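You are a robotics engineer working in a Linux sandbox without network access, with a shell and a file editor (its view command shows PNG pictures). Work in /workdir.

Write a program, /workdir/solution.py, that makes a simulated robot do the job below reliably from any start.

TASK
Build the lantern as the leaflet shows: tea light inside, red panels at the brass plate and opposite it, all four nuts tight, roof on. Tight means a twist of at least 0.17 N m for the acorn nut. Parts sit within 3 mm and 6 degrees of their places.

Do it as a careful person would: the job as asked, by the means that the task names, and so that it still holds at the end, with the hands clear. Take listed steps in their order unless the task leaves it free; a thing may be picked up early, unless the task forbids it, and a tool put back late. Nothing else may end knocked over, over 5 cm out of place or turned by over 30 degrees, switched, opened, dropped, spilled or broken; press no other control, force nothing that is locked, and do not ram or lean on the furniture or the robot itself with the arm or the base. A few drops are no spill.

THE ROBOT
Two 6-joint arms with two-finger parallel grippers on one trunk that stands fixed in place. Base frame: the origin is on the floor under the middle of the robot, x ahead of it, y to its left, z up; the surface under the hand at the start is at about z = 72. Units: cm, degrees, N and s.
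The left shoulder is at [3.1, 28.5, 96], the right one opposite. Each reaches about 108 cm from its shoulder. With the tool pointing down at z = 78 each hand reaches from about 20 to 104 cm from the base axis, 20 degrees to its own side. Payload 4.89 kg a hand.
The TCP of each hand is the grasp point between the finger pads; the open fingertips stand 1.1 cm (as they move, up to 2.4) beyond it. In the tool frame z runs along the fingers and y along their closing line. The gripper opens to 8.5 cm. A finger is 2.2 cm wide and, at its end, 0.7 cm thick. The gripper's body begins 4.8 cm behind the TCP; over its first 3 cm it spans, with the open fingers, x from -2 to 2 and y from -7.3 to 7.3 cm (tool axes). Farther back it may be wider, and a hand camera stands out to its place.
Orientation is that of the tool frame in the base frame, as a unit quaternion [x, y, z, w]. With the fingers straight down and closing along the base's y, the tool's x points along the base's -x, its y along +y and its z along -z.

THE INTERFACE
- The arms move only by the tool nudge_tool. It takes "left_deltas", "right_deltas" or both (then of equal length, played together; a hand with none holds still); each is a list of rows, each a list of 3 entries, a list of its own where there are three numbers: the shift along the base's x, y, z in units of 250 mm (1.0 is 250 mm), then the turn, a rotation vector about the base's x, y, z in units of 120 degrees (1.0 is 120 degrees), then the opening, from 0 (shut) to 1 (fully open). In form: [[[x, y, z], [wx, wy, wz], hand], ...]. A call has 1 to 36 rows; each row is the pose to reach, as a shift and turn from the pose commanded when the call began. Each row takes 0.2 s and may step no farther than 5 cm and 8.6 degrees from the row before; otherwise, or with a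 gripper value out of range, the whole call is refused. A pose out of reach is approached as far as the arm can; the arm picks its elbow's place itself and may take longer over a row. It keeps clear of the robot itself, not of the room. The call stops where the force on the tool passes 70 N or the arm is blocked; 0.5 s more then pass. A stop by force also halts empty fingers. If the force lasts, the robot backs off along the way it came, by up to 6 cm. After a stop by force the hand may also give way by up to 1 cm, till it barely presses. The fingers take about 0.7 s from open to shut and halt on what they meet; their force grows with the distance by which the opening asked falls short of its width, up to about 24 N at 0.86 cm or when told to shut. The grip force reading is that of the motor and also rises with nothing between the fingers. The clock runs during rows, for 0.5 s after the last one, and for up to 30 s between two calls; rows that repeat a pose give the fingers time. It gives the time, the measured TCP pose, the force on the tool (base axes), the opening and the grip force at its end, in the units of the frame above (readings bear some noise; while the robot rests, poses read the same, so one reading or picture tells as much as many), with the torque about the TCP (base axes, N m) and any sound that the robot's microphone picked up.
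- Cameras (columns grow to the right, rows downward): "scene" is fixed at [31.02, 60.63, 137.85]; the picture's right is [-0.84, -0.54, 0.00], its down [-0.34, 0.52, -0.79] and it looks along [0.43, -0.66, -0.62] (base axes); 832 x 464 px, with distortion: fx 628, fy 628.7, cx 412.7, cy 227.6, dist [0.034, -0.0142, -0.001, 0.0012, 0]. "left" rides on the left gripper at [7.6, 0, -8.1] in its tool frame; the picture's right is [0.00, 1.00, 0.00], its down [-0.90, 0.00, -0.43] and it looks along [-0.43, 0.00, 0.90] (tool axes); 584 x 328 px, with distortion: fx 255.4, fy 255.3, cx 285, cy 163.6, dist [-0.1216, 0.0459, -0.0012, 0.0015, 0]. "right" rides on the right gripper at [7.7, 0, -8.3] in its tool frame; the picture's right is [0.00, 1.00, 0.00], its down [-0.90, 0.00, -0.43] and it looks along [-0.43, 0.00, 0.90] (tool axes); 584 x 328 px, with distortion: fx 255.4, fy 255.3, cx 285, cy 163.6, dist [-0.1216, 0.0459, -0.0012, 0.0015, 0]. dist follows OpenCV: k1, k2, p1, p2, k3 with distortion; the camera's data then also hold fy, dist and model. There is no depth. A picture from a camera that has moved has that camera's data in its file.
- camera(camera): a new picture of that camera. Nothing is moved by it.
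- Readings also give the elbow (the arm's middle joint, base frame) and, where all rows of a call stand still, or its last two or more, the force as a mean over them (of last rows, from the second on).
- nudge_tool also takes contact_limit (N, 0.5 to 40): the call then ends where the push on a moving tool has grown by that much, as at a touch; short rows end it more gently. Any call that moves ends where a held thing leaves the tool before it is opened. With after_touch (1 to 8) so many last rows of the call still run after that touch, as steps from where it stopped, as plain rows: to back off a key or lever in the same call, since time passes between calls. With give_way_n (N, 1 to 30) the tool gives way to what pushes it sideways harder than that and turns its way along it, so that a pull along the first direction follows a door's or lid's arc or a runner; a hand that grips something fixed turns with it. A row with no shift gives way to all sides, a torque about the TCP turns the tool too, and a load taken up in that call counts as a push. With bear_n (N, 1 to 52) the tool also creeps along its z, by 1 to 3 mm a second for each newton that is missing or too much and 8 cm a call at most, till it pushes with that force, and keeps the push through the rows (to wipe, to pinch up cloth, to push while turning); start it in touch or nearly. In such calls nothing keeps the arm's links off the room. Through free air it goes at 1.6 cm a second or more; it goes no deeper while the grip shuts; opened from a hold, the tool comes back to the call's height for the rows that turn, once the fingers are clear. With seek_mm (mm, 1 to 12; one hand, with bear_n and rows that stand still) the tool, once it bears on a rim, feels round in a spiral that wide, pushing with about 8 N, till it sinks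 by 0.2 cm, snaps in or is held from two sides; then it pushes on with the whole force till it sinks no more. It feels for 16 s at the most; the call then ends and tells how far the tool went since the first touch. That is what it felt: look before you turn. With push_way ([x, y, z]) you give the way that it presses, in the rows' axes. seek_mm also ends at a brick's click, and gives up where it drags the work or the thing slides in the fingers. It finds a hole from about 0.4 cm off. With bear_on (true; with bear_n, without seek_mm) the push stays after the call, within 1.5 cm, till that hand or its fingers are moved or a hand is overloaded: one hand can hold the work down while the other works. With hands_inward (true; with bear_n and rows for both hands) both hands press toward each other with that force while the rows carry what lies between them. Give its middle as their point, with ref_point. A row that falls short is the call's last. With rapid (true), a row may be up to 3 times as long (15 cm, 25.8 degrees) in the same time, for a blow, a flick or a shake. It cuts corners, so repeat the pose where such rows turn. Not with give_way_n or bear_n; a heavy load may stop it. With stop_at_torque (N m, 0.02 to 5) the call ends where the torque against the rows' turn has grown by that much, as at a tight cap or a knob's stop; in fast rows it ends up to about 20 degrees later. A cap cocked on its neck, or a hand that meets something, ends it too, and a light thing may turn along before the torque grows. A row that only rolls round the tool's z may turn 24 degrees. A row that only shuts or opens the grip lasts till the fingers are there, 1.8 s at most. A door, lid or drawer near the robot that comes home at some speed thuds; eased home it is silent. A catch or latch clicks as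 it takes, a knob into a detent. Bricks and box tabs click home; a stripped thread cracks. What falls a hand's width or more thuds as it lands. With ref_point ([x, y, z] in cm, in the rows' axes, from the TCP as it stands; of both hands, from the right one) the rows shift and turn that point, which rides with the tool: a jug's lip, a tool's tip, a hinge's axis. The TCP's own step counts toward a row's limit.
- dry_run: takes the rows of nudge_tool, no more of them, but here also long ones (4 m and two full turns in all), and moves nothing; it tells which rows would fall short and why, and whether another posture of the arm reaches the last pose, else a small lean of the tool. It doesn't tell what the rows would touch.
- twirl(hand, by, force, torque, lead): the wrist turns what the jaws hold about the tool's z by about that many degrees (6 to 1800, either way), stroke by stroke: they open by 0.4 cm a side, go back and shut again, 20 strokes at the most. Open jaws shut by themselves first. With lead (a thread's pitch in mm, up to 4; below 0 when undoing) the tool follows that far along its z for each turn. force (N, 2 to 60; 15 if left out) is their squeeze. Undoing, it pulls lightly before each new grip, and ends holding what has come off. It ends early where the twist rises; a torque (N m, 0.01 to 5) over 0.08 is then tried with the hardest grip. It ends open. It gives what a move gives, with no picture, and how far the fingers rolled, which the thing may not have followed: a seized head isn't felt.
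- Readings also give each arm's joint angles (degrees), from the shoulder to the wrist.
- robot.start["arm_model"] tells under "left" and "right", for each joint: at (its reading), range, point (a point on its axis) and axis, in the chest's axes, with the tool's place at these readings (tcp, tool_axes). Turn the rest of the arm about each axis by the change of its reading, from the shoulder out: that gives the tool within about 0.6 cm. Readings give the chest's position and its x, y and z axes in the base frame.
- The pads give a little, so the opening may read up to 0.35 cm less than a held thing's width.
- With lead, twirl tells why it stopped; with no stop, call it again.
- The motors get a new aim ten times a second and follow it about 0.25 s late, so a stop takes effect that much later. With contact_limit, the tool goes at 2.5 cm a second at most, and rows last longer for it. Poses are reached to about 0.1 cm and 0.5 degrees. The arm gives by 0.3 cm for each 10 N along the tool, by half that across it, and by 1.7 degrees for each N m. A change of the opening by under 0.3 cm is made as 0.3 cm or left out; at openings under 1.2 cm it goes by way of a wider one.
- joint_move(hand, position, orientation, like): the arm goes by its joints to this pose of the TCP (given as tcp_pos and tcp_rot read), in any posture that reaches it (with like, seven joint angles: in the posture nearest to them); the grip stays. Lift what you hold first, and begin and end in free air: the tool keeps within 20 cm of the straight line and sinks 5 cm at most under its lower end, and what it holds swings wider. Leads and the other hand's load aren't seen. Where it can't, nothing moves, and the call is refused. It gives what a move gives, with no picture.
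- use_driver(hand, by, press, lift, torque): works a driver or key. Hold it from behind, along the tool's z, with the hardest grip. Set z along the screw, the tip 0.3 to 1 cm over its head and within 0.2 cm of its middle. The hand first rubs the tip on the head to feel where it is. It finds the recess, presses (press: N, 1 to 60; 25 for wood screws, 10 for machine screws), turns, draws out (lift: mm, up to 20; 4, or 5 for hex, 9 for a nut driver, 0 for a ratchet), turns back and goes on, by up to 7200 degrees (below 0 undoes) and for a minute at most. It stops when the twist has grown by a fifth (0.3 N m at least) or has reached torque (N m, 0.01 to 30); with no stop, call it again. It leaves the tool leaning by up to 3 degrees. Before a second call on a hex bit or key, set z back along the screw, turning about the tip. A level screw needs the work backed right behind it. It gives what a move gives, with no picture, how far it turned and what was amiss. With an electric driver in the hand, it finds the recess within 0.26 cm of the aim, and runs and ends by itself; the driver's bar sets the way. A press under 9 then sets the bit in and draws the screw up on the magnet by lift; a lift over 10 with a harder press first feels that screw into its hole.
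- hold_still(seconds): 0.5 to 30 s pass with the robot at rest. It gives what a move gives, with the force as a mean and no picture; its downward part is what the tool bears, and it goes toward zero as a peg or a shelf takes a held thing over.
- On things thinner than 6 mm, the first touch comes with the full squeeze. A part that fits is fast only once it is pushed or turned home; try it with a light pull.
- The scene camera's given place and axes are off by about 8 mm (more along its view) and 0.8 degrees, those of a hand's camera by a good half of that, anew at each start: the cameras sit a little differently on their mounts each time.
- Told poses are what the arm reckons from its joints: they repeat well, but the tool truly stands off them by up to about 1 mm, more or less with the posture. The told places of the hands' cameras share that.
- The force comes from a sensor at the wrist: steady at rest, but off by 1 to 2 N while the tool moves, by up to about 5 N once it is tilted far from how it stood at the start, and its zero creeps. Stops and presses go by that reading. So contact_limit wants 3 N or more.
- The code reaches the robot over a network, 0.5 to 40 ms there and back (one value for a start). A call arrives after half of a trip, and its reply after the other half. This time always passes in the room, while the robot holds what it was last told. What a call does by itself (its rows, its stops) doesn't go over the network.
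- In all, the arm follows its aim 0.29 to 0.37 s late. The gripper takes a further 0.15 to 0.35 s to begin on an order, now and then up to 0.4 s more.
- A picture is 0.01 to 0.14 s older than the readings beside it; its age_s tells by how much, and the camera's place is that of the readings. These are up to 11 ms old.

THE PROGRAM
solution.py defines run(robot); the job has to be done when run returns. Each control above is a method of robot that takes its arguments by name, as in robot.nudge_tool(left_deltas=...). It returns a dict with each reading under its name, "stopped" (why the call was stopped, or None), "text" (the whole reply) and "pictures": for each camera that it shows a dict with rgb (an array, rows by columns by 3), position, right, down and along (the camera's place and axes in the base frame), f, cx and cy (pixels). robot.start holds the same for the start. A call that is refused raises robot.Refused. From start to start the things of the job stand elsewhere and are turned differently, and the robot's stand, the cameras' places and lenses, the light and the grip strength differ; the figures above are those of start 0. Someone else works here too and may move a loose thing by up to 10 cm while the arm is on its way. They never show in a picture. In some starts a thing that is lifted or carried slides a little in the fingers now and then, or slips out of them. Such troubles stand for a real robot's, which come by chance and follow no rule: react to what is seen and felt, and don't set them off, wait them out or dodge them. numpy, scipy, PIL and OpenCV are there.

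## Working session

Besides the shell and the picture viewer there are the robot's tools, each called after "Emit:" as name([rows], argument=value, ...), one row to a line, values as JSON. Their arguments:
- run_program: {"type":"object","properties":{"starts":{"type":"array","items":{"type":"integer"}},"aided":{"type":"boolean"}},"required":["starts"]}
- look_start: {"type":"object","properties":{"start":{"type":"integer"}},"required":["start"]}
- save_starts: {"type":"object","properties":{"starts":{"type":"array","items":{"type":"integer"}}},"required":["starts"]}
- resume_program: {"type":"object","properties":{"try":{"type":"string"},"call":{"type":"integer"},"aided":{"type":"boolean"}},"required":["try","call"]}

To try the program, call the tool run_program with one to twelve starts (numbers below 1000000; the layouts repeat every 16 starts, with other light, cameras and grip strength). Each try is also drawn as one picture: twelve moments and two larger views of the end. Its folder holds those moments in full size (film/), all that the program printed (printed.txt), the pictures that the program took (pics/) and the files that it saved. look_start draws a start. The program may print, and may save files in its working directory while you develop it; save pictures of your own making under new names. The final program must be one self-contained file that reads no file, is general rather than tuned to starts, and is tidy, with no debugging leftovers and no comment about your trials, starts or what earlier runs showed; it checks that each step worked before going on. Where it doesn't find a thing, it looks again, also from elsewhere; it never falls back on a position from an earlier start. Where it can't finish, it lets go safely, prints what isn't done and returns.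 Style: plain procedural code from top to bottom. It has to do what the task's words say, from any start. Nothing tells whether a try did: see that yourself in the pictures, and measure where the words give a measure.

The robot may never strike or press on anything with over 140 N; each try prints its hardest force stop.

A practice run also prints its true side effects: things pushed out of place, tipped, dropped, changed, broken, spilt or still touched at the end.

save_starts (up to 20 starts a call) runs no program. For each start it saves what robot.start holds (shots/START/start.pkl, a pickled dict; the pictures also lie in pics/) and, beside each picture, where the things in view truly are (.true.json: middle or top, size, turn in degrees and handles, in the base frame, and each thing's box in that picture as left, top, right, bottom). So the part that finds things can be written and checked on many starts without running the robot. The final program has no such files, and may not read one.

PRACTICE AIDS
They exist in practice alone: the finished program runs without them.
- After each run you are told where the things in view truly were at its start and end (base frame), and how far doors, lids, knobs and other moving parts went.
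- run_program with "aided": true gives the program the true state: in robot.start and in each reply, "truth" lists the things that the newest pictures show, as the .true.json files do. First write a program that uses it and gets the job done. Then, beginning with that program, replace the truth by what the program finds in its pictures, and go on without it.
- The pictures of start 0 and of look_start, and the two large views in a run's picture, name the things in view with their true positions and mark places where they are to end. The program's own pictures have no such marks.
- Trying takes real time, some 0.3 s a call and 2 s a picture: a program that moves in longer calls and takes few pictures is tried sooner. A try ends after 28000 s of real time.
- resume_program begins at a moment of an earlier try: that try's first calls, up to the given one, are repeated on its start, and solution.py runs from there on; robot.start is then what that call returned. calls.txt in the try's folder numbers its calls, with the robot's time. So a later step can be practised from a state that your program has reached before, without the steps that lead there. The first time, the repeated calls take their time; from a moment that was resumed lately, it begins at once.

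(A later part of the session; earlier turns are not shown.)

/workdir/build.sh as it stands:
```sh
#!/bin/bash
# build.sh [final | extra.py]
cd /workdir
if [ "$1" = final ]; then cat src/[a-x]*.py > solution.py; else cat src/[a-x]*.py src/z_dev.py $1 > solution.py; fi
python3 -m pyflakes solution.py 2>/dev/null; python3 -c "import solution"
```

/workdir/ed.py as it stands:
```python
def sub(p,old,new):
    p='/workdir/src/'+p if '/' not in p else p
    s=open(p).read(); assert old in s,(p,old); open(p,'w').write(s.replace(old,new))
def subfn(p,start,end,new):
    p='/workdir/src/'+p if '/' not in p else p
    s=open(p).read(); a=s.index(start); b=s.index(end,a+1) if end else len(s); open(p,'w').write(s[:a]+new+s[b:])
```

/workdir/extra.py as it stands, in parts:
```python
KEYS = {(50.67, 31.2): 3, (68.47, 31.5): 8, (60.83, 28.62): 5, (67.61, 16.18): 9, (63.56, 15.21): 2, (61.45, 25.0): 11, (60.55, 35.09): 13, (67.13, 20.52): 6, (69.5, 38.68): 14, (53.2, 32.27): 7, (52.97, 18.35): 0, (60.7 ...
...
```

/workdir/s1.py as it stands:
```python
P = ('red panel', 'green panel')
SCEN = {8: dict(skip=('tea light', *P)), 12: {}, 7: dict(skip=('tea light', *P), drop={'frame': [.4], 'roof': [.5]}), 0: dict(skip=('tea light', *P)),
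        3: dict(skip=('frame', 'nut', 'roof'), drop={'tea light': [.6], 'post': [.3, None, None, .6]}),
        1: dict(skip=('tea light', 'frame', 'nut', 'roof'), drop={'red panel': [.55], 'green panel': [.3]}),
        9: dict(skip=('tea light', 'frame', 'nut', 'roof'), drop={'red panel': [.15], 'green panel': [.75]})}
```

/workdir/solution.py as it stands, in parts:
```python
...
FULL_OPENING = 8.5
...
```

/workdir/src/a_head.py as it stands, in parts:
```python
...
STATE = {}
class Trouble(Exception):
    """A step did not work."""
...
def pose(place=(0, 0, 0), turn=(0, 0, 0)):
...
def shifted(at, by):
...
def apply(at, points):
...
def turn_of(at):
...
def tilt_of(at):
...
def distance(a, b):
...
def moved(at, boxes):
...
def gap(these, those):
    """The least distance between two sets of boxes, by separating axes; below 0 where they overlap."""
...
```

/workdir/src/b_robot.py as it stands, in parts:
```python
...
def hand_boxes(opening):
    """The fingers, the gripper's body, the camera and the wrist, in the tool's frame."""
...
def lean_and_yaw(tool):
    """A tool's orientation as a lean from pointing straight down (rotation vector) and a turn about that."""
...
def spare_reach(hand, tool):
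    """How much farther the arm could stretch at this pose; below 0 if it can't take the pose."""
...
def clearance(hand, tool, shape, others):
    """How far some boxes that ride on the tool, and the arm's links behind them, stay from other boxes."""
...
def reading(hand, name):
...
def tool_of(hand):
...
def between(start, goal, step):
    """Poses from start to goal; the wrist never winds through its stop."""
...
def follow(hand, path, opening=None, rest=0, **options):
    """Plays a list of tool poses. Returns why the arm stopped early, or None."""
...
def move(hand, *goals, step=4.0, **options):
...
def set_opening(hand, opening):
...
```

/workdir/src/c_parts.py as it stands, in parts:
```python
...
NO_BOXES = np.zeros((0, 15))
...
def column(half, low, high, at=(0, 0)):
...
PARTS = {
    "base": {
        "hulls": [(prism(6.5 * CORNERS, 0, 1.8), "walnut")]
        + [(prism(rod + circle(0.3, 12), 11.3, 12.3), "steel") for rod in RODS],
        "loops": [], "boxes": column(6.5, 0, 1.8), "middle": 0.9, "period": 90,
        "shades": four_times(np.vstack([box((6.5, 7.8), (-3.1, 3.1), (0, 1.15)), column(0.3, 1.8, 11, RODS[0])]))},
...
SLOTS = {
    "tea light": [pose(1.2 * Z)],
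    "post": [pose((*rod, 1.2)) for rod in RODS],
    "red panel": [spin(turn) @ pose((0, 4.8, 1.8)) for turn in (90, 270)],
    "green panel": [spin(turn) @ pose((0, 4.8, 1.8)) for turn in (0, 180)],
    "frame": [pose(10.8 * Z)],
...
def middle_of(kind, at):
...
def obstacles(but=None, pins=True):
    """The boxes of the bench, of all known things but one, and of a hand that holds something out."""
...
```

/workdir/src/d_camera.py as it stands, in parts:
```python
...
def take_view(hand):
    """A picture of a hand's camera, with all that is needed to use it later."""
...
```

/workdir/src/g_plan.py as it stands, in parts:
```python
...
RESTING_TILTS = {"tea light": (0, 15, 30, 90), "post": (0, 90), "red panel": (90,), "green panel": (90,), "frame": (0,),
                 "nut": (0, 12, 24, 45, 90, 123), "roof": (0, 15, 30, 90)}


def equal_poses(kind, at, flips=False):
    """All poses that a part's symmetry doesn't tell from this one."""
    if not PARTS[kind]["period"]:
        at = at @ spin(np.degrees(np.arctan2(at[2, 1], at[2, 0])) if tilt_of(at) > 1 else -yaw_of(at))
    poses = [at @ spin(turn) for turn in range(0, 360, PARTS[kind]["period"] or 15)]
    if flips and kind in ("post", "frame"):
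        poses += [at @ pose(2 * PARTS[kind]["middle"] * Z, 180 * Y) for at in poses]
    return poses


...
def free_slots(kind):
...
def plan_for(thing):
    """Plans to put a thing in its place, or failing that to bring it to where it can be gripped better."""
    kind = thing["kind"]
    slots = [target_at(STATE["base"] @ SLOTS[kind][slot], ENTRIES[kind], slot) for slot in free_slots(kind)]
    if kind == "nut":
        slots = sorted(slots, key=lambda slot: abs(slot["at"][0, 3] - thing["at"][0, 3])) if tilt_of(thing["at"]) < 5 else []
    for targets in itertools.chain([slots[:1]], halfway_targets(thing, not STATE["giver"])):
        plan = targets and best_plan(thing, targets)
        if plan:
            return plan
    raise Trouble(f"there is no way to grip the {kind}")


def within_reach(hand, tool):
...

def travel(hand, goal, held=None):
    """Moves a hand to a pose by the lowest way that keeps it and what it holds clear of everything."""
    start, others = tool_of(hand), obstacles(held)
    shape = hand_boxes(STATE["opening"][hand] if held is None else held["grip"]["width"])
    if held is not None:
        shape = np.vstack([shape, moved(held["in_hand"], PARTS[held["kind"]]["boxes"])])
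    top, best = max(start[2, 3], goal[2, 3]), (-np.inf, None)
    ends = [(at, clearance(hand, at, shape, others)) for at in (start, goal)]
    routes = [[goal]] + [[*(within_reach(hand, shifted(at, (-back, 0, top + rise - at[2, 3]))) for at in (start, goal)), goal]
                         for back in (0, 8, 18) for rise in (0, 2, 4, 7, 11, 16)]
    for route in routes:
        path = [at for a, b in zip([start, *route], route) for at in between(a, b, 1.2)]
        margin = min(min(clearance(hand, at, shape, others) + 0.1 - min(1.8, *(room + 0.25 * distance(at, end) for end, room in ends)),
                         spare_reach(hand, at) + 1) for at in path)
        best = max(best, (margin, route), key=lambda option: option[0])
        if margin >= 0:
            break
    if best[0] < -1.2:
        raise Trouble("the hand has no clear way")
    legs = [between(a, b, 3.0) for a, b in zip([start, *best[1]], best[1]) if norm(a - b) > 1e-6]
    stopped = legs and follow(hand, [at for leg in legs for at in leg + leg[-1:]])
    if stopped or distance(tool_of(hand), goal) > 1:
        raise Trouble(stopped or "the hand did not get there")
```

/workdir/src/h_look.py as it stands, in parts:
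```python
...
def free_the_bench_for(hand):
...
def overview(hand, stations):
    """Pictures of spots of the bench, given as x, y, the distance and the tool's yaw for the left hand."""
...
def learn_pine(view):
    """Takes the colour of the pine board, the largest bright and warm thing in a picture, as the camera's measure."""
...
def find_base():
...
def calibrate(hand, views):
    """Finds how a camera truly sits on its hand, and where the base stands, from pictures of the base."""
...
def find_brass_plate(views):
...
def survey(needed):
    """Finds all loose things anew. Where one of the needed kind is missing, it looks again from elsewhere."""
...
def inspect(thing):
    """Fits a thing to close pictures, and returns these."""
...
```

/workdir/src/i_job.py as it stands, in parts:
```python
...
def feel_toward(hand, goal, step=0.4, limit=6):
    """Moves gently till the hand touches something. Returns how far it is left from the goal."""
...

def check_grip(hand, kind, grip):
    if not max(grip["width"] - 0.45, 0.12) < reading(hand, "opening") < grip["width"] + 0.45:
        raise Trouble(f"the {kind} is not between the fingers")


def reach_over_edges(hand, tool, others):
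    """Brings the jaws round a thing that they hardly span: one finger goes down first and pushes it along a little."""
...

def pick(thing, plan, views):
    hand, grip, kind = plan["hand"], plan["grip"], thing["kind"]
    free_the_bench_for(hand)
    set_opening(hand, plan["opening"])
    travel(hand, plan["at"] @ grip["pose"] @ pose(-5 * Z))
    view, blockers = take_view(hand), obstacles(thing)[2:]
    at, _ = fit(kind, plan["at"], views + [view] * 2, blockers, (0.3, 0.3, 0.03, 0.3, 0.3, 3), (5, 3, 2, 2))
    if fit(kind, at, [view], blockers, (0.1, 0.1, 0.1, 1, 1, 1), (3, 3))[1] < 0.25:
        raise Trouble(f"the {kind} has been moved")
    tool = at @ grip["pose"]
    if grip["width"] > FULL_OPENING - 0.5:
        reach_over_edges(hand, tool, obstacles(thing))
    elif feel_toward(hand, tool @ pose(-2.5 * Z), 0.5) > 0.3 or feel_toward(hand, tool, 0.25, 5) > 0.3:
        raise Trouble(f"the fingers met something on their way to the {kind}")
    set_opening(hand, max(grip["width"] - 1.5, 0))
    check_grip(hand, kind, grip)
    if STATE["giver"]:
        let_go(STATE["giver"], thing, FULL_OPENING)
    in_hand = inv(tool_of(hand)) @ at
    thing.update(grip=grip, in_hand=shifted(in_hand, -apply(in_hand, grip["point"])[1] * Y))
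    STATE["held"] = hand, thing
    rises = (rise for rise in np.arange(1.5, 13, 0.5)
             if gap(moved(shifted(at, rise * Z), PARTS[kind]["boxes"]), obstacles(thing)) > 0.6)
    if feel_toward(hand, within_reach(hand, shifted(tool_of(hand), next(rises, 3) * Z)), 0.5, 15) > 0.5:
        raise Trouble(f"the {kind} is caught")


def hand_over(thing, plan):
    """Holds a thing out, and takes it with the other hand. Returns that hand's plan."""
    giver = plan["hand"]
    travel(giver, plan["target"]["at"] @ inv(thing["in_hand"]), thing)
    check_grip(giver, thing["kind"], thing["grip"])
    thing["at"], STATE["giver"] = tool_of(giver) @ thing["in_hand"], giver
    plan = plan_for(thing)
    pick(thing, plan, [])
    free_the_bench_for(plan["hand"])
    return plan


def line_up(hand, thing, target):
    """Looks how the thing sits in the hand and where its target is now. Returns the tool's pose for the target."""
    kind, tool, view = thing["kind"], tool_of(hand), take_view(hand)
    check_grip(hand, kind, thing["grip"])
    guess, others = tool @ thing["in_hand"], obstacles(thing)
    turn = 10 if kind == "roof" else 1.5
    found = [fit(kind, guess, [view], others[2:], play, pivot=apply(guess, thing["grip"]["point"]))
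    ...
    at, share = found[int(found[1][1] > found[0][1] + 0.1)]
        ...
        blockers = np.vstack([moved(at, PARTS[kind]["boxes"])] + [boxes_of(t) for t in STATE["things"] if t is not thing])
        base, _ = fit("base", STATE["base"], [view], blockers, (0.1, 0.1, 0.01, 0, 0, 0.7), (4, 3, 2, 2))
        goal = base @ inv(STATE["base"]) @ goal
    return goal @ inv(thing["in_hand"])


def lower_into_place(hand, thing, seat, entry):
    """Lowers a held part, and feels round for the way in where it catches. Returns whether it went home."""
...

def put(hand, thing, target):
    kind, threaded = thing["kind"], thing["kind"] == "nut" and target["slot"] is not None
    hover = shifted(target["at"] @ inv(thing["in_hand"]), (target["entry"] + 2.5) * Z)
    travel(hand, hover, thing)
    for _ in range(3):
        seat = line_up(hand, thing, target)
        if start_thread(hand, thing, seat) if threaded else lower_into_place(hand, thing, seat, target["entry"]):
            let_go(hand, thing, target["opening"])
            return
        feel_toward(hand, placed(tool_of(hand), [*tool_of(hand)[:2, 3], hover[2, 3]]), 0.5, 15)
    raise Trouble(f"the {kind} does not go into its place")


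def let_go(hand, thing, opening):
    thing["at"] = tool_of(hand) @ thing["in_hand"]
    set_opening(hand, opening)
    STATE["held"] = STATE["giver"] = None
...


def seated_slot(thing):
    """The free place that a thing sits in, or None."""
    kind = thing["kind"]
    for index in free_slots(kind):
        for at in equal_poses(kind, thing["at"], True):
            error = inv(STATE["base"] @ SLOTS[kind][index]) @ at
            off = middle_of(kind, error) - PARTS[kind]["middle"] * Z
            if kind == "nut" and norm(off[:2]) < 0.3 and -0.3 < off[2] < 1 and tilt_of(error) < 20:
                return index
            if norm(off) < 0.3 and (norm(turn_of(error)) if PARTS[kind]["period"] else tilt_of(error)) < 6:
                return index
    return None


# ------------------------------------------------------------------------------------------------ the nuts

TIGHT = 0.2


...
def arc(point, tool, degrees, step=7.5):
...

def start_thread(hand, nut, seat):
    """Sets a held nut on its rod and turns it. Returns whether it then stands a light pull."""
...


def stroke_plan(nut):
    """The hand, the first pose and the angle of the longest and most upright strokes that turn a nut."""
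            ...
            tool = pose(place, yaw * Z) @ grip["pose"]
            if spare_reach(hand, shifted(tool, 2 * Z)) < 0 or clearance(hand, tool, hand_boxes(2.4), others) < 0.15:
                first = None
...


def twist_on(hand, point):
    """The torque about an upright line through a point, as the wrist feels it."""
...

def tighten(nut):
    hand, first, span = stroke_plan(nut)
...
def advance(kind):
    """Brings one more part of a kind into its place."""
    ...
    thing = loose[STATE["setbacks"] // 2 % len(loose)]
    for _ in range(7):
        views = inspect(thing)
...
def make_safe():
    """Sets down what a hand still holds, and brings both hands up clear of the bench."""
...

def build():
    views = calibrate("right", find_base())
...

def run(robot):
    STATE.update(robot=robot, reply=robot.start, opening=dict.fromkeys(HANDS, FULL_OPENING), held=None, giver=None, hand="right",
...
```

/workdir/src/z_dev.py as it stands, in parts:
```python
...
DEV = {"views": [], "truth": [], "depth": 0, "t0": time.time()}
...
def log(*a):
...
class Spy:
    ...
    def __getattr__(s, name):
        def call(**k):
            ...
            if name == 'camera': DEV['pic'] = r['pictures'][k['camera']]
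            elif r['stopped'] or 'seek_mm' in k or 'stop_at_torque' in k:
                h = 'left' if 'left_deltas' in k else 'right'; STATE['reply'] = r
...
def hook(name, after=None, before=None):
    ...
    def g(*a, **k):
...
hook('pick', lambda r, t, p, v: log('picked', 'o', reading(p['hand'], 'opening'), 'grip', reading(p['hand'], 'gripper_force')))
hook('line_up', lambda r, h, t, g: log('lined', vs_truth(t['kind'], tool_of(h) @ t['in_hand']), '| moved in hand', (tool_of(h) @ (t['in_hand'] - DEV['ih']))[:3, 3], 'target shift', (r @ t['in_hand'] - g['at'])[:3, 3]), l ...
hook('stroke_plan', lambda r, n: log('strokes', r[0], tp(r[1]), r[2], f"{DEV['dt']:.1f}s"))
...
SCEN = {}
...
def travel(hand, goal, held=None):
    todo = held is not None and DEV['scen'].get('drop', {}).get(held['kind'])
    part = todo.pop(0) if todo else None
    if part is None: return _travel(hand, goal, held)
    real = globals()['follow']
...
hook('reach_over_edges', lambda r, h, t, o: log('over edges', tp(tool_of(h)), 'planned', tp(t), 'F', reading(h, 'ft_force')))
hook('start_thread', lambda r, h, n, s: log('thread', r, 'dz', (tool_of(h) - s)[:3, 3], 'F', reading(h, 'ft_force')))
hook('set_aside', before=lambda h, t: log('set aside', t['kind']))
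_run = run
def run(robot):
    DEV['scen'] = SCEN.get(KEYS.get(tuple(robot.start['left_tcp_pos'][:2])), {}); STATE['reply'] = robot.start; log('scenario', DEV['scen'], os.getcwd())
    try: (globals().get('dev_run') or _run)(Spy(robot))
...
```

```bash
cd /workdir; python3 - <<'E'
from ed import *
subfn('i_job.py','def pick(','def hand_over','''def lift(hand, thing, rise, zero, opening):
    """Lifts a held thing. If it is stuck, or brings something heavy along, it is put back and let go."""
    start = tool_of(hand)
    for height, limit in ((0.7, 20), (max(rise, 1.2), 6)):
        short = feel_toward(hand, within_reach(hand, shifted(start, height * Z)), 0.4, limit)
        if short > 0.5 or pull_on(hand) > zero + 2.5:
            feel_toward(hand, start, 0.3, 12)
            let_go(hand, thing, opening)
            raise Trouble(f"the {thing['kind']} is stuck")


def pick(thing, plan, views):
    hand, grip, kind = plan["hand"], plan["grip"], thing["kind"]
    free_the_bench_for(hand)
    set_opening(hand, plan["opening"])
    travel(hand, plan["at"] @ grip["pose"] @ pose(-5 * Z))
    zero, view, blockers = pull_on(hand), take_view(hand), obstacles(thing)[2:]
    at, _ = fit(kind, plan["at"], views + [view] * 2, blockers, (0.3, 0.3, 0.03, 0.3, 0.3, 3), (5, 3, 2, 2))
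    if fit(kind, at, [view], blockers, (0.1, 0.1, 0.1, 1, 1, 1), (3, 3))[1] < 0.25:
        raise Trouble(f"the {kind} has been moved")
    tool = at @ grip["pose"]
    if grip["width"] > FULL_OPENING - 0.5:
        reach_over_edges(hand, tool, obstacles(thing))
    elif feel_toward(hand, tool @ pose(-2.5 * Z), 0.5) > 0.3 or feel_toward(hand, tool, 0.25, 5) > 0.3:
        raise Trouble(f"the fingers met something on their way to the {kind}")
    set_opening(hand, max(grip["width"] - 1.5, 0))
    check_grip(hand, kind, grip)
    if STATE["giver"]:
        let_go(STATE["giver"], thing, FULL_OPENING)
    in_hand = inv(tool_of(hand)) @ at
    thing.update(grip=grip, in_hand=shifted(in_hand, -apply(in_hand, grip["point"])[1] * Y))
    STATE["held"] = hand, thing
    rises = (rise for rise in np.arange(1.5, 13, 0.5)
             if gap(moved(shifted(at, rise * Z), PARTS[kind]["boxes"]), obstacles(thing)) > 0.6)
    lift(hand, thing, next(rises, 3), zero, plan["opening"])


''')
sub('i_job.py','''def check_grip(''','''def pull_on(hand):
    """The downward force on the tool, read at rest."""
    stopped = follow(hand, [tool_of(hand)], rest=2)
    if stopped:
        raise Trouble(stopped)
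    return -reading(hand, "ft_force")[2]


def check_grip(''')
subfn('i_job.py','def put(','def let_go','''def put(hand, thing, target):
    kind, threaded = thing["kind"], thing["kind"] == "nut" and target["slot"] is not None
    hover = shifted(target["at"] @ inv(thing["in_hand"]), (target["entry"] + 2.5) * Z)
    travel(hand, hover, thing)
    zero = pull_on(hand)
    for _ in range(3):
        seat = line_up(hand, thing, target)
        if start_thread(hand, thing, seat, zero) if threaded else lower_into_place(hand, thing, seat, target["entry"]):
            let_go(hand, thing, target["opening"])
            thing["slot"] = target["slot"] if threaded else None
            return
        lift(hand, thing, hover[2, 3] - tool_of(hand)[2, 3], zero, target["opening"])
    raise Trouble(f"the {kind} does not go into its place")


''')
subfn('i_job.py','def seated_slot','# -----','''def seated_slot(thing):
    """The free place that a thing sits in, or None. A nut counts as soon as it is on a rod."""
    kind = thing["kind"]
    for index, at in itertools.product(free_slots(kind), equal_poses(kind, thing["at"], True)):
        error = inv(STATE["base"] @ SLOTS[kind][index]) @ at
        off = middle_of(kind, error) - PARTS[kind]["middle"] * Z
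        if kind == "nut" and norm(off[:2]) < 0.6 and -0.5 < off[2] < 1.2:
            return index
        if norm(off) < 0.3 and (norm(turn_of(error)) if PARTS[kind]["period"] else tilt_of(error)) < 6:
            return index
    return None


''')
sub('i_job.py','TIGHT = 0.2\n','''# A nut is turned to the firm twist. Where the pads slip before that, the tight one will do.
TIGHT, FIRM = 0.195, 0.23
''')
subfn('i_job.py','def start_thread','def stroke_plan','''def start_thread(hand, nut, seat, zero):
    """Sets a held nut on its rod and turns it. Returns whether it then stands a light pull."""
    move(hand, shifted(seat, 1.7 * Z), step=0.5)
    feel_toward(hand, seat, 0.1, 4)
    point, others = (tool_of(hand) @ nut["in_hand"])[:3, 3], obstacles(nut)
    path = list(itertools.takewhile(lambda tool: can_turn_nut(hand, tool, others), arc(point, tool_of(hand), -240)))
    if path:
        follow(hand, path, stop_at_torque=0.15)
    check_grip(hand, "nut", nut["grip"])
    start = tool_of(hand)
    for height in np.arange(0.1, 0.75, 0.1):
        move(hand, shifted(start, height * Z))
        if pull_on(hand) > zero + 2:
            move(hand, shifted(start, (height - 0.1) * Z))
            return True
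    return False


''')
sub('i_job.py','def start_thread','''def can_turn_nut(hand, tool, others):
    return spare_reach(hand, shifted(tool, 2 * Z)) > 0 and clearance(hand, tool, hand_boxes(2.4), others) > 0.15


def start_thread''')
sub('i_job.py','if spare_reach(hand, shifted(tool, 2 * Z)) < 0 or clearance(hand, tool, hand_boxes(2.4), others) < 0.15:','if not can_turn_nut(hand, tool, others):')
subfn('i_job.py','def tighten','# -----','''def ease_round(hand, point, path, zero):
    """Turns a nut in small steps till it is firm. Returns the twist that it bore."""
    twists = [0]
    for tool in path:
        follow(hand, [tool], rest=2)
        twists.append(twist_on(hand, point) - zero)
        if twists[-1] > FIRM and twists[-2] > TIGHT - 0.04:
            return twists[-1]
    return sorted(twists)[-2]


def tighten(nut):
    """Runs a nut down its rod in long strokes, and tightens it in slow ones while feeling the twist."""
    hand, first, span = stroke_plan(nut)
    point, turned, seated, borne = (STATE["base"] @ SLOTS["nut"][nut["slot"]])[:3, 3], 0, False, [0, 0]
    free_the_bench_for(hand)
    set_opening(hand, 4.2)
    travel(hand, shifted(first, 2 * Z) @ pose(-2 * Z))
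    if feel_toward(hand, first, 0.3) > 0.3:
        raise Trouble("the fingers met something on their way to the nut")
    while turned < 4500 and len(borne) < 14:
        zero, stopped = twist_on(hand, point), None
        if not 2.0 < set_opening(hand, 0) < 2.9:
            raise Trouble("the nut is not between the fingers")
        if seated:
            borne.append(ease_round(hand, point, arc(point, first, -min(span, 60), 3), zero))
        else:
            stopped = follow(hand, arc(point, first, -span), stop_at_torque=0.12)
        made = lean_and_yaw(first)[1] - lean_and_yaw(tool_of(hand))[1]
        seated, turned = twist_on(hand, point) - zero > 0.08 or bool(stopped), turned + max(made, 45)
        set_opening(hand, 4.2)
        if borne[-1] > FIRM or min(borne[-2:]) > TIGHT:
            move(hand, tool_of(hand) @ pose(-5 * Z), step=1)
            return
        follow(hand, arc(point, first, -made, 20)[-2::-1] + [first], rest=1, rapid=True)
    raise Trouble("the nut does not come tight")


''')
subfn('i_job.py','    for _ in range(7):','    if kind == "nut":\n        try','''    for _ in range(8):
        views = inspect(thing)
        thing["slot"] = seated_slot(thing)
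        if thing["slot"] is None:
            plan = plan_for(thing)
            pick(thing, plan, views)
            if plan["target"]["giver"]:
                plan = hand_over(thing, plan)
            put(plan["hand"], thing, plan["target"])
        if thing["slot"] is not None:
            break
    else:
        raise Trouble(f"the {kind} does not stay in its place")
''')
subfn('i_job.py','def build():','def run(','''def get_bearings():
    views = calibrate("right", find_base())
    left = overview("left", [(-10, 8, 44, 0), (2, 20, 40, 0)])
    learn_pine(left[0])
    find_brass_plate(views + calibrate("left", left))


def build():
    """Puts in all parts in the leaflet's order. After a setback it looks round anew and tries again."""
    lost = True
    for kind in SLOTS:
        while free_slots(kind):
            try:
                if lost:
                    survey(kind)
                advance(kind)
                STATE["setbacks"], lost = 0, False
            except Trouble as trouble:
                print(f"Setback: {trouble}.")
                STATE["setbacks"], lost = STATE["setbacks"] + 1, True
                if STATE["setbacks"] > 7:
                    raise
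                make_safe()


''')
sub('i_job.py','''        build()
''','''        get_bearings()
        build()
''')
sub('i_job.py','''        base, _ = fit("base", STATE["base"], [view], blockers, (0.1, 0.1, 0.01, 0, 0, 0.7), (4, 3, 2, 2))
        goal = base @ inv(STATE["base"]) @ goal
''','''        base, share = fit("base", STATE["base"], [view], blockers, (0.1, 0.1, 0.01, 0, 0, 0.7), (4, 3, 2, 2))
        if share > 0.25:
            goal = base @ inv(STATE["base"]) @ goal
''')
subfn('g_plan.py','def travel',None,'''def routes(hand, start, goal):
    """Ways from one pose to another: the straight one, then ever higher ones, and ones that swing out."""
    yield [goal]
    top = max(start[2, 3], goal[2, 3])
    for (back, aside), rise in itertools.product(DETOURS, (0, 2, 4, 7, 11, 16)):
        stations = [shifted(start, (-back, 0, top + rise - start[2, 3])),
                    shifted(goal, (-back, aside, top + rise - goal[2, 3]))]
        yield [*(within_reach(hand, at) for at in stations), goal]


def travel(hand, goal, held=None):
    """Moves a hand to a pose by the first route that keeps it and what it holds clear of everything.

    A nut is carried round the frame's window, not over it.
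    """
    start, others = tool_of(hand), obstacles(held)
    load = NO_BOXES if held is None else moved(held["in_hand"], PARTS[held["kind"]]["boxes"])
    shape = np.vstack([load, hand_boxes(STATE["opening"][hand] if held is None else held["grip"]["width"])])
    window = moved(STATE["bench"], column(3, 0, 50)) if held is not None and held["kind"] == "nut" else NO_BOXES

    def room(at):
        return min(clearance(hand, at, shape, others), max(gap(moved(at, load), window), 0.7))

    ends, best = [(at, room(at)) for at in (start, goal)], (-1.2, None)
    for route in routes(hand, start, goal):
        margin = 0
        for at in (at for a, b in zip([start, *route], route) for at in between(a, b, 1.2)):
            wanted = min(1.8, *(had + 0.25 * distance(at, end) for end, had in ends))
            margin = min(margin, room(at) + 0.1 - wanted, spare_reach(hand, at) + 1)
            if margin <= best[0]:
                break
        best = max(best, (margin, route), key=lambda option: option[0])
        if margin >= 0:
            break
    if best[1] is None:
        raise Trouble("the hand has no clear way")
    legs = [between(a, b, 3.0) for a, b in zip([start, *best[1]], best[1]) if norm(a - b) > 1e-6]
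    stopped = legs and follow(hand, [at for leg in legs for at in leg + leg[-1:]])
    if stopped or distance(tool_of(hand), goal) > 1:
        raise Trouble(stopped or "the hand did not get there")


''')
sub('g_plan.py','def equal_poses','''# How far a route may swing back toward the robot and to one side.
DETOURS = ((0, 0), (8, 0), (18, 0), (0, 7), (0, -7), (10, 7), (10, -7), (20, 7), (20, -7))


def equal_poses''')
sub('g_plan.py','''123), "roof": (0, 15, 30, 90)}


# How''','''123), "roof": (0, 15, 30, 90)}

# How''')
sub('z_dev.py',"hook('start_thread', lambda r, h, n, s:","hook('start_thread', lambda r, h, n, s, z:")
sub('z_dev.py',"""DEV['scen'] = SCEN.get(KEYS.get(tuple(robot.start['left_tcp_pos'][:2])), {})""","""DEV['scen'] = SCEN.get(int(os.getcwd().split('start')[-1]), {})""")
sub('z_dev.py',"_run = run\n","""_fit = fit
def fit(kind, *a, **k):
    r = _fit(kind, *a, **k)
    if kind == 'base': DEV['bq'] = r[1]
    return r
def resumed(name, index, robot):
    STATE.update(pickle.load(open(f'/workdir/runs/{name}/views.pkl', 'rb'))[index]['state']); STATE.update(robot=robot, reply=robot.start)
_run = run
""")
sub('z_dev.py',"""'target shift', (r @ t['in_hand'] - g['at'])[:3, 3])""","""f"bq {DEV.get('bq', 0):.2f}", 'target shift', (r @ t['in_hand'] - g['at'])[:3, 3])""")
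sub('z_dev.py',"elif r['stopped'] or 'seek_mm'","elif 'leant on' in r['text']: log('LEANT', [l for l in r['text'].split('\\n') if 'leant' in l])\n            elif r['stopped'] or 'seek_mm'")
E
cat > mk.py <<'E'
"""mk.py scen.py : dev build with scenarios"""
import sys,os
os.system('./build.sh '+(sys.argv[1] if len(sys.argv)>1 else ''))
E
python3 mk.py s1.py; python3 t7.py 12 7 8 2>&1 | grep -v "post\|panel" | cut -c1-170
```

```text
12 tea light 1.0s left cost 7.3 w 3.7 o 6.1/6.1 [67.5  -8.7  75.36] yaw 0 lean [-0. -0.] -> slot 0 [86.    6.8  77.51] yaw 0 lean [ 0. -0.]
12 frame 0.2s right cost 7.3 w 3.5 o 5.9/5.9 [ 92.64 -24.95  75.83] yaw 0 lean [  0. -15.] -> slot 0 [85.64  2.05 85.43] yaw 0 lean [  0. -15.]
12 nut 1.3s left cost 5.5 w 2.4 o 4.8/4.8 [79.   -5.7  75.67] yaw 30 lean [ 0. -0.] -> slot 1 [81.2  11.6  87.27] yaw 0 lean [ 0. -0.]
   strokes left [81.2  11.6  87.22] yaw 120 lean [0. 0.] 225 0.9s
12 nut 1.7s right cost 7.2 w 2.4 o 4.8/4.8 [85.   -5.7  75.67] yaw 90 lean [ 0. -0.] -> slot 2 [81.2   2.   87.27] yaw 0 lean [ 0. -0.]
   strokes right [81.2   2.   87.22] yaw 120 lean [0. 0.] 225 0.9s
12 nut 1.4s right cost 13.7 w 2.4 o 4.8/4.8 [90.44 -6.02 75.87] yaw 30 lean [ 15. -26.] -> slot 0 [90.24 11.28 87.47] yaw 30 lean [ 15. -26.]
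   strokes left [90.8  11.6  87.22] yaw 120 lean [0. 0.] 225 0.6s
12 nut 0.8s right cost 12.0 w 2.4 o 4.8/4.8 [99.58 -8.17 75.87] yaw 15 lean [  8. -29.] -> slot 3 [90.16  2.   87.47] yaw 0 lean [  0. -30.]
   strokes left [90.34  1.74 87.29] yaw 30 lean [  8. -14.] 90 0.5s
12 roof 0.2s left cost 8.8 w 1.75 o 4.2/4.2 [ 74.62 -21.17  78.45] yaw -39 lean [ -9. -12.] -> slot 0 [85.64  6.8  89.5 ] yaw 0 lean [  0. -15.]
7 tea light 1.1s left cost 6.7 w 3.7 o 6.1/6.1 [72.3  -6.7  76.26] yaw 0 lean [ 0. -0.] -> slot 0 [81.   11.8  77.51] yaw 0 lean [ 0. -0.]
7 frame 0.2s right cost 8.0 w 3.5 o 5.9/5.9 [ 87.64 -19.95  75.83] yaw 0 lean [  0. -15.] -> slot 0 [80.64  7.05 85.43] yaw 0 lean [  0. -15.]
7 nut 0.9s left cost 4.6 w 2.4 o 4.8/4.8 [63.1   0.2  74.77] yaw 0 lean [ 0. -0.] -> slot 1 [76.2  16.6  87.27] yaw 0 lean [ 0. -0.]
   strokes left [76.2  16.6  87.22] yaw 120 lean [0. 0.] 225 1.0s
7 nut 1.9s left cost 6.4 w 2.4 o 4.8/4.8 [80.   -0.7  75.67] yaw 90 lean [ 0. -0.] -> slot 2 [76.2   7.   87.27] yaw 0 lean [ 0. -0.]
   strokes right [76.2   7.   87.22] yaw 120 lean [0. 0.] 225 1.1s
7 nut 0.9s left cost 5.3 w 2.4 o 4.8/4.8 [82.5  -4.5  75.67] yaw -30 lean [-0. -0.] -> slot 0 [85.8  16.6  87.27] yaw 0 lean [ 0. -0.]
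   strokes left [85.8  16.6  87.22] yaw 120 lean [0. 0.] 225 0.7s
7 nut 1.3s right cost 11.0 w 2.4 o 4.8/4.8 [94.28 -1.94 75.85] yaw 15 lean [  4. -14.] -> slot 3 [85.28  6.86 87.45] yaw 15 lean [  4. -14.]
   strokes left [85.8   7.   87.22] yaw 120 lean [0. 0.] 225 0.7s
7 roof 0.2s left cost 6.4 w 1.75 o 4.2/4.2 [ 67.1  -14.6   78.16] yaw 0 lean [  0. -17.] -> slot 0 [81.   11.8  89.54] yaw 0 lean [ 0. -0.]
8 tea light 1.0s left cost 6.8 w 3.7 o 6.1/6.1 [73.1  -8.7  76.26] yaw 0 lean [-0. -0.] -> slot 0 [81.   11.8  77.51] yaw 0 lean [ 0. -0.]
8 frame 0.2s right cost 8.0 w 3.5 o 5.9/5.9 [ 87.64 -19.95  75.83] yaw 0 lean [  0. -15.] -> slot 0 [80.64  7.05 85.43] yaw 0 lean [  0. -15.]
8 nut 0.9s left cost 4.8 w 2.4 o 4.8/4.8 [74.   -0.7  75.67] yaw 30 lean [ 0. -0.] -> slot 1 [76.2  16.6  87.27] yaw 0 lean [ 0. -0.]
   strokes left [76.2  16.6  87.22] yaw 120 lean [0. 0.] 225 1.0s
8 nut 2.1s left cost 8.9 w 2.4 o 4.8/4.8 [78.53  0.74 75.85] yaw 60 lean [13. -8.] -> slot 2 [75.66  7.   87.45] yaw 0 lean [  0. -15.]
   strokes right [76.2   7.   87.22] yaw 120 lean [0. 0.] 225 1.0s
8 nut 1.0s left cost 5.3 w 2.4 o 4.8/4.8 [82.5  -4.7  75.67] yaw -30 lean [-0. -0.] -> slot 0 [85.8  16.6  87.27] yaw 0 lean [ 0. -0.]
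   strokes left [85.8  16.6  87.22] yaw 120 lean [0. 0.] 225 0.7s
8 nut 9.2s right cost 18.1 w 2.4 o 4.8/4.8 [98.15 -4.5  75.08] yaw 0 lean [ -0. -27.] -> slot None [58.85 -0.2  75.16] yaw 0 lean [ -0. -27.]
8 nut 11.5s left cost 15.2 w 2.4 o 4.8/4.8 [60.92 -0.2  75.05] yaw -0 lean [-0. 33.] -> slot None [58.36 23.8  74.7 ] yaw -0 lean [ -0. -45.]
8 nut 2.3s left cost 6.3 w 2.4 o 4.8/4.8 [60.86 23.8  75.03] yaw -0 lean [-0. 30.] -> slot None [59.46 23.8  74.95] yaw 0 lean [  0. -15.]
8 nut 1.0s left cost 4.6 w 2.4 o 4.8/4.8 [60.   23.8  74.77] yaw 0 lean [ 0. -0.] -> slot 3 [85.8   7.   87.27] yaw 0 lean [ 0. -0.]
   strokes left [85.8   7.   87.22] yaw 120 lean [0. 0.] 225 0.7s
8 roof 0.2s left cost 6.5 w 1.75 o 4.2/4.2 [ 72.   -18.6   78.49] yaw -7 lean [-0. -0.] -> slot 0 [81.   11.8  89.54] yaw 0 lean [ 0. -0.]
```

```bash
cd /workdir; python3 - <<'E'
from ed import *
sub('g_plan.py','''            wanted = min(1.8, *(had + 0.25 * distance(at, end) for end, had in ends))
            margin = min(margin, room(at) + 0.1 - wanted, spare_reach(hand, at) + 1)
''','''            free, wanted = room(at), min(1.8, *(had + 0.25 * distance(at, end) for end, had in ends))
            touches = free < min(0.15, ends[0][1], ends[1][1]) - 0.1
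            margin = -np.inf if touches else min(margin, free + 0.1 - wanted, spare_reach(hand, at) + 1)
''')
sub('g_plan.py','(-1.2, None)','(-1.6, None)')
sub('z_dev.py','''    part = todo.pop(0) if todo else None
''','''    key = todo and (held['kind'], len(free_slots(held['kind'])))
    part = todo.pop(0) if todo and key not in DEV else None
    DEV[key if todo is not None and key else 0] = 1
''')
E
cat > s1.py <<'E'
P = ('red panel', 'green panel'); L = ('frame', 'nut', 'roof')
SCEN = {12: dict(skip=('tea light', *P), drop={'nut': [None, .5, None, .8]}), 8: dict(skip=('tea light', *P), drop={'nut': [.9, .6], 'roof': [.85]}),
        1: dict(skip=('tea light', *L), drop={'red panel': [.55, .3], 'green panel': [.3, .7]}),
        9: dict(skip=('tea light', *L), drop={'red panel': [.15, .6], 'green panel': [.75, .45]}),
        5: dict(skip=L, drop={'red panel': [.85, .45], 'green panel': [.6, .95]}),
        13: dict(skip=('tea light', *L), drop={'red panel': [.4, .75], 'green panel': [.2, .5]})}
E
python3 mk.py s1.py; grep -n "def travel" -A14 src/z_dev.py | head -8
```

```text
64:def travel(hand, goal, held=None):
65-    todo = held is not None and DEV['scen'].get('drop', {}).get(held['kind'])
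66-    key = todo and (held['kind'], len(free_slots(held['kind'])))
67-    part = todo.pop(0) if todo and key not in DEV else None
68-    DEV[key if todo is not None and key else 0] = 1
69-    if part is None: return _travel(hand, goal, held)
70-    real = globals()['follow']
71-    def cut(hand, path, **k):
```

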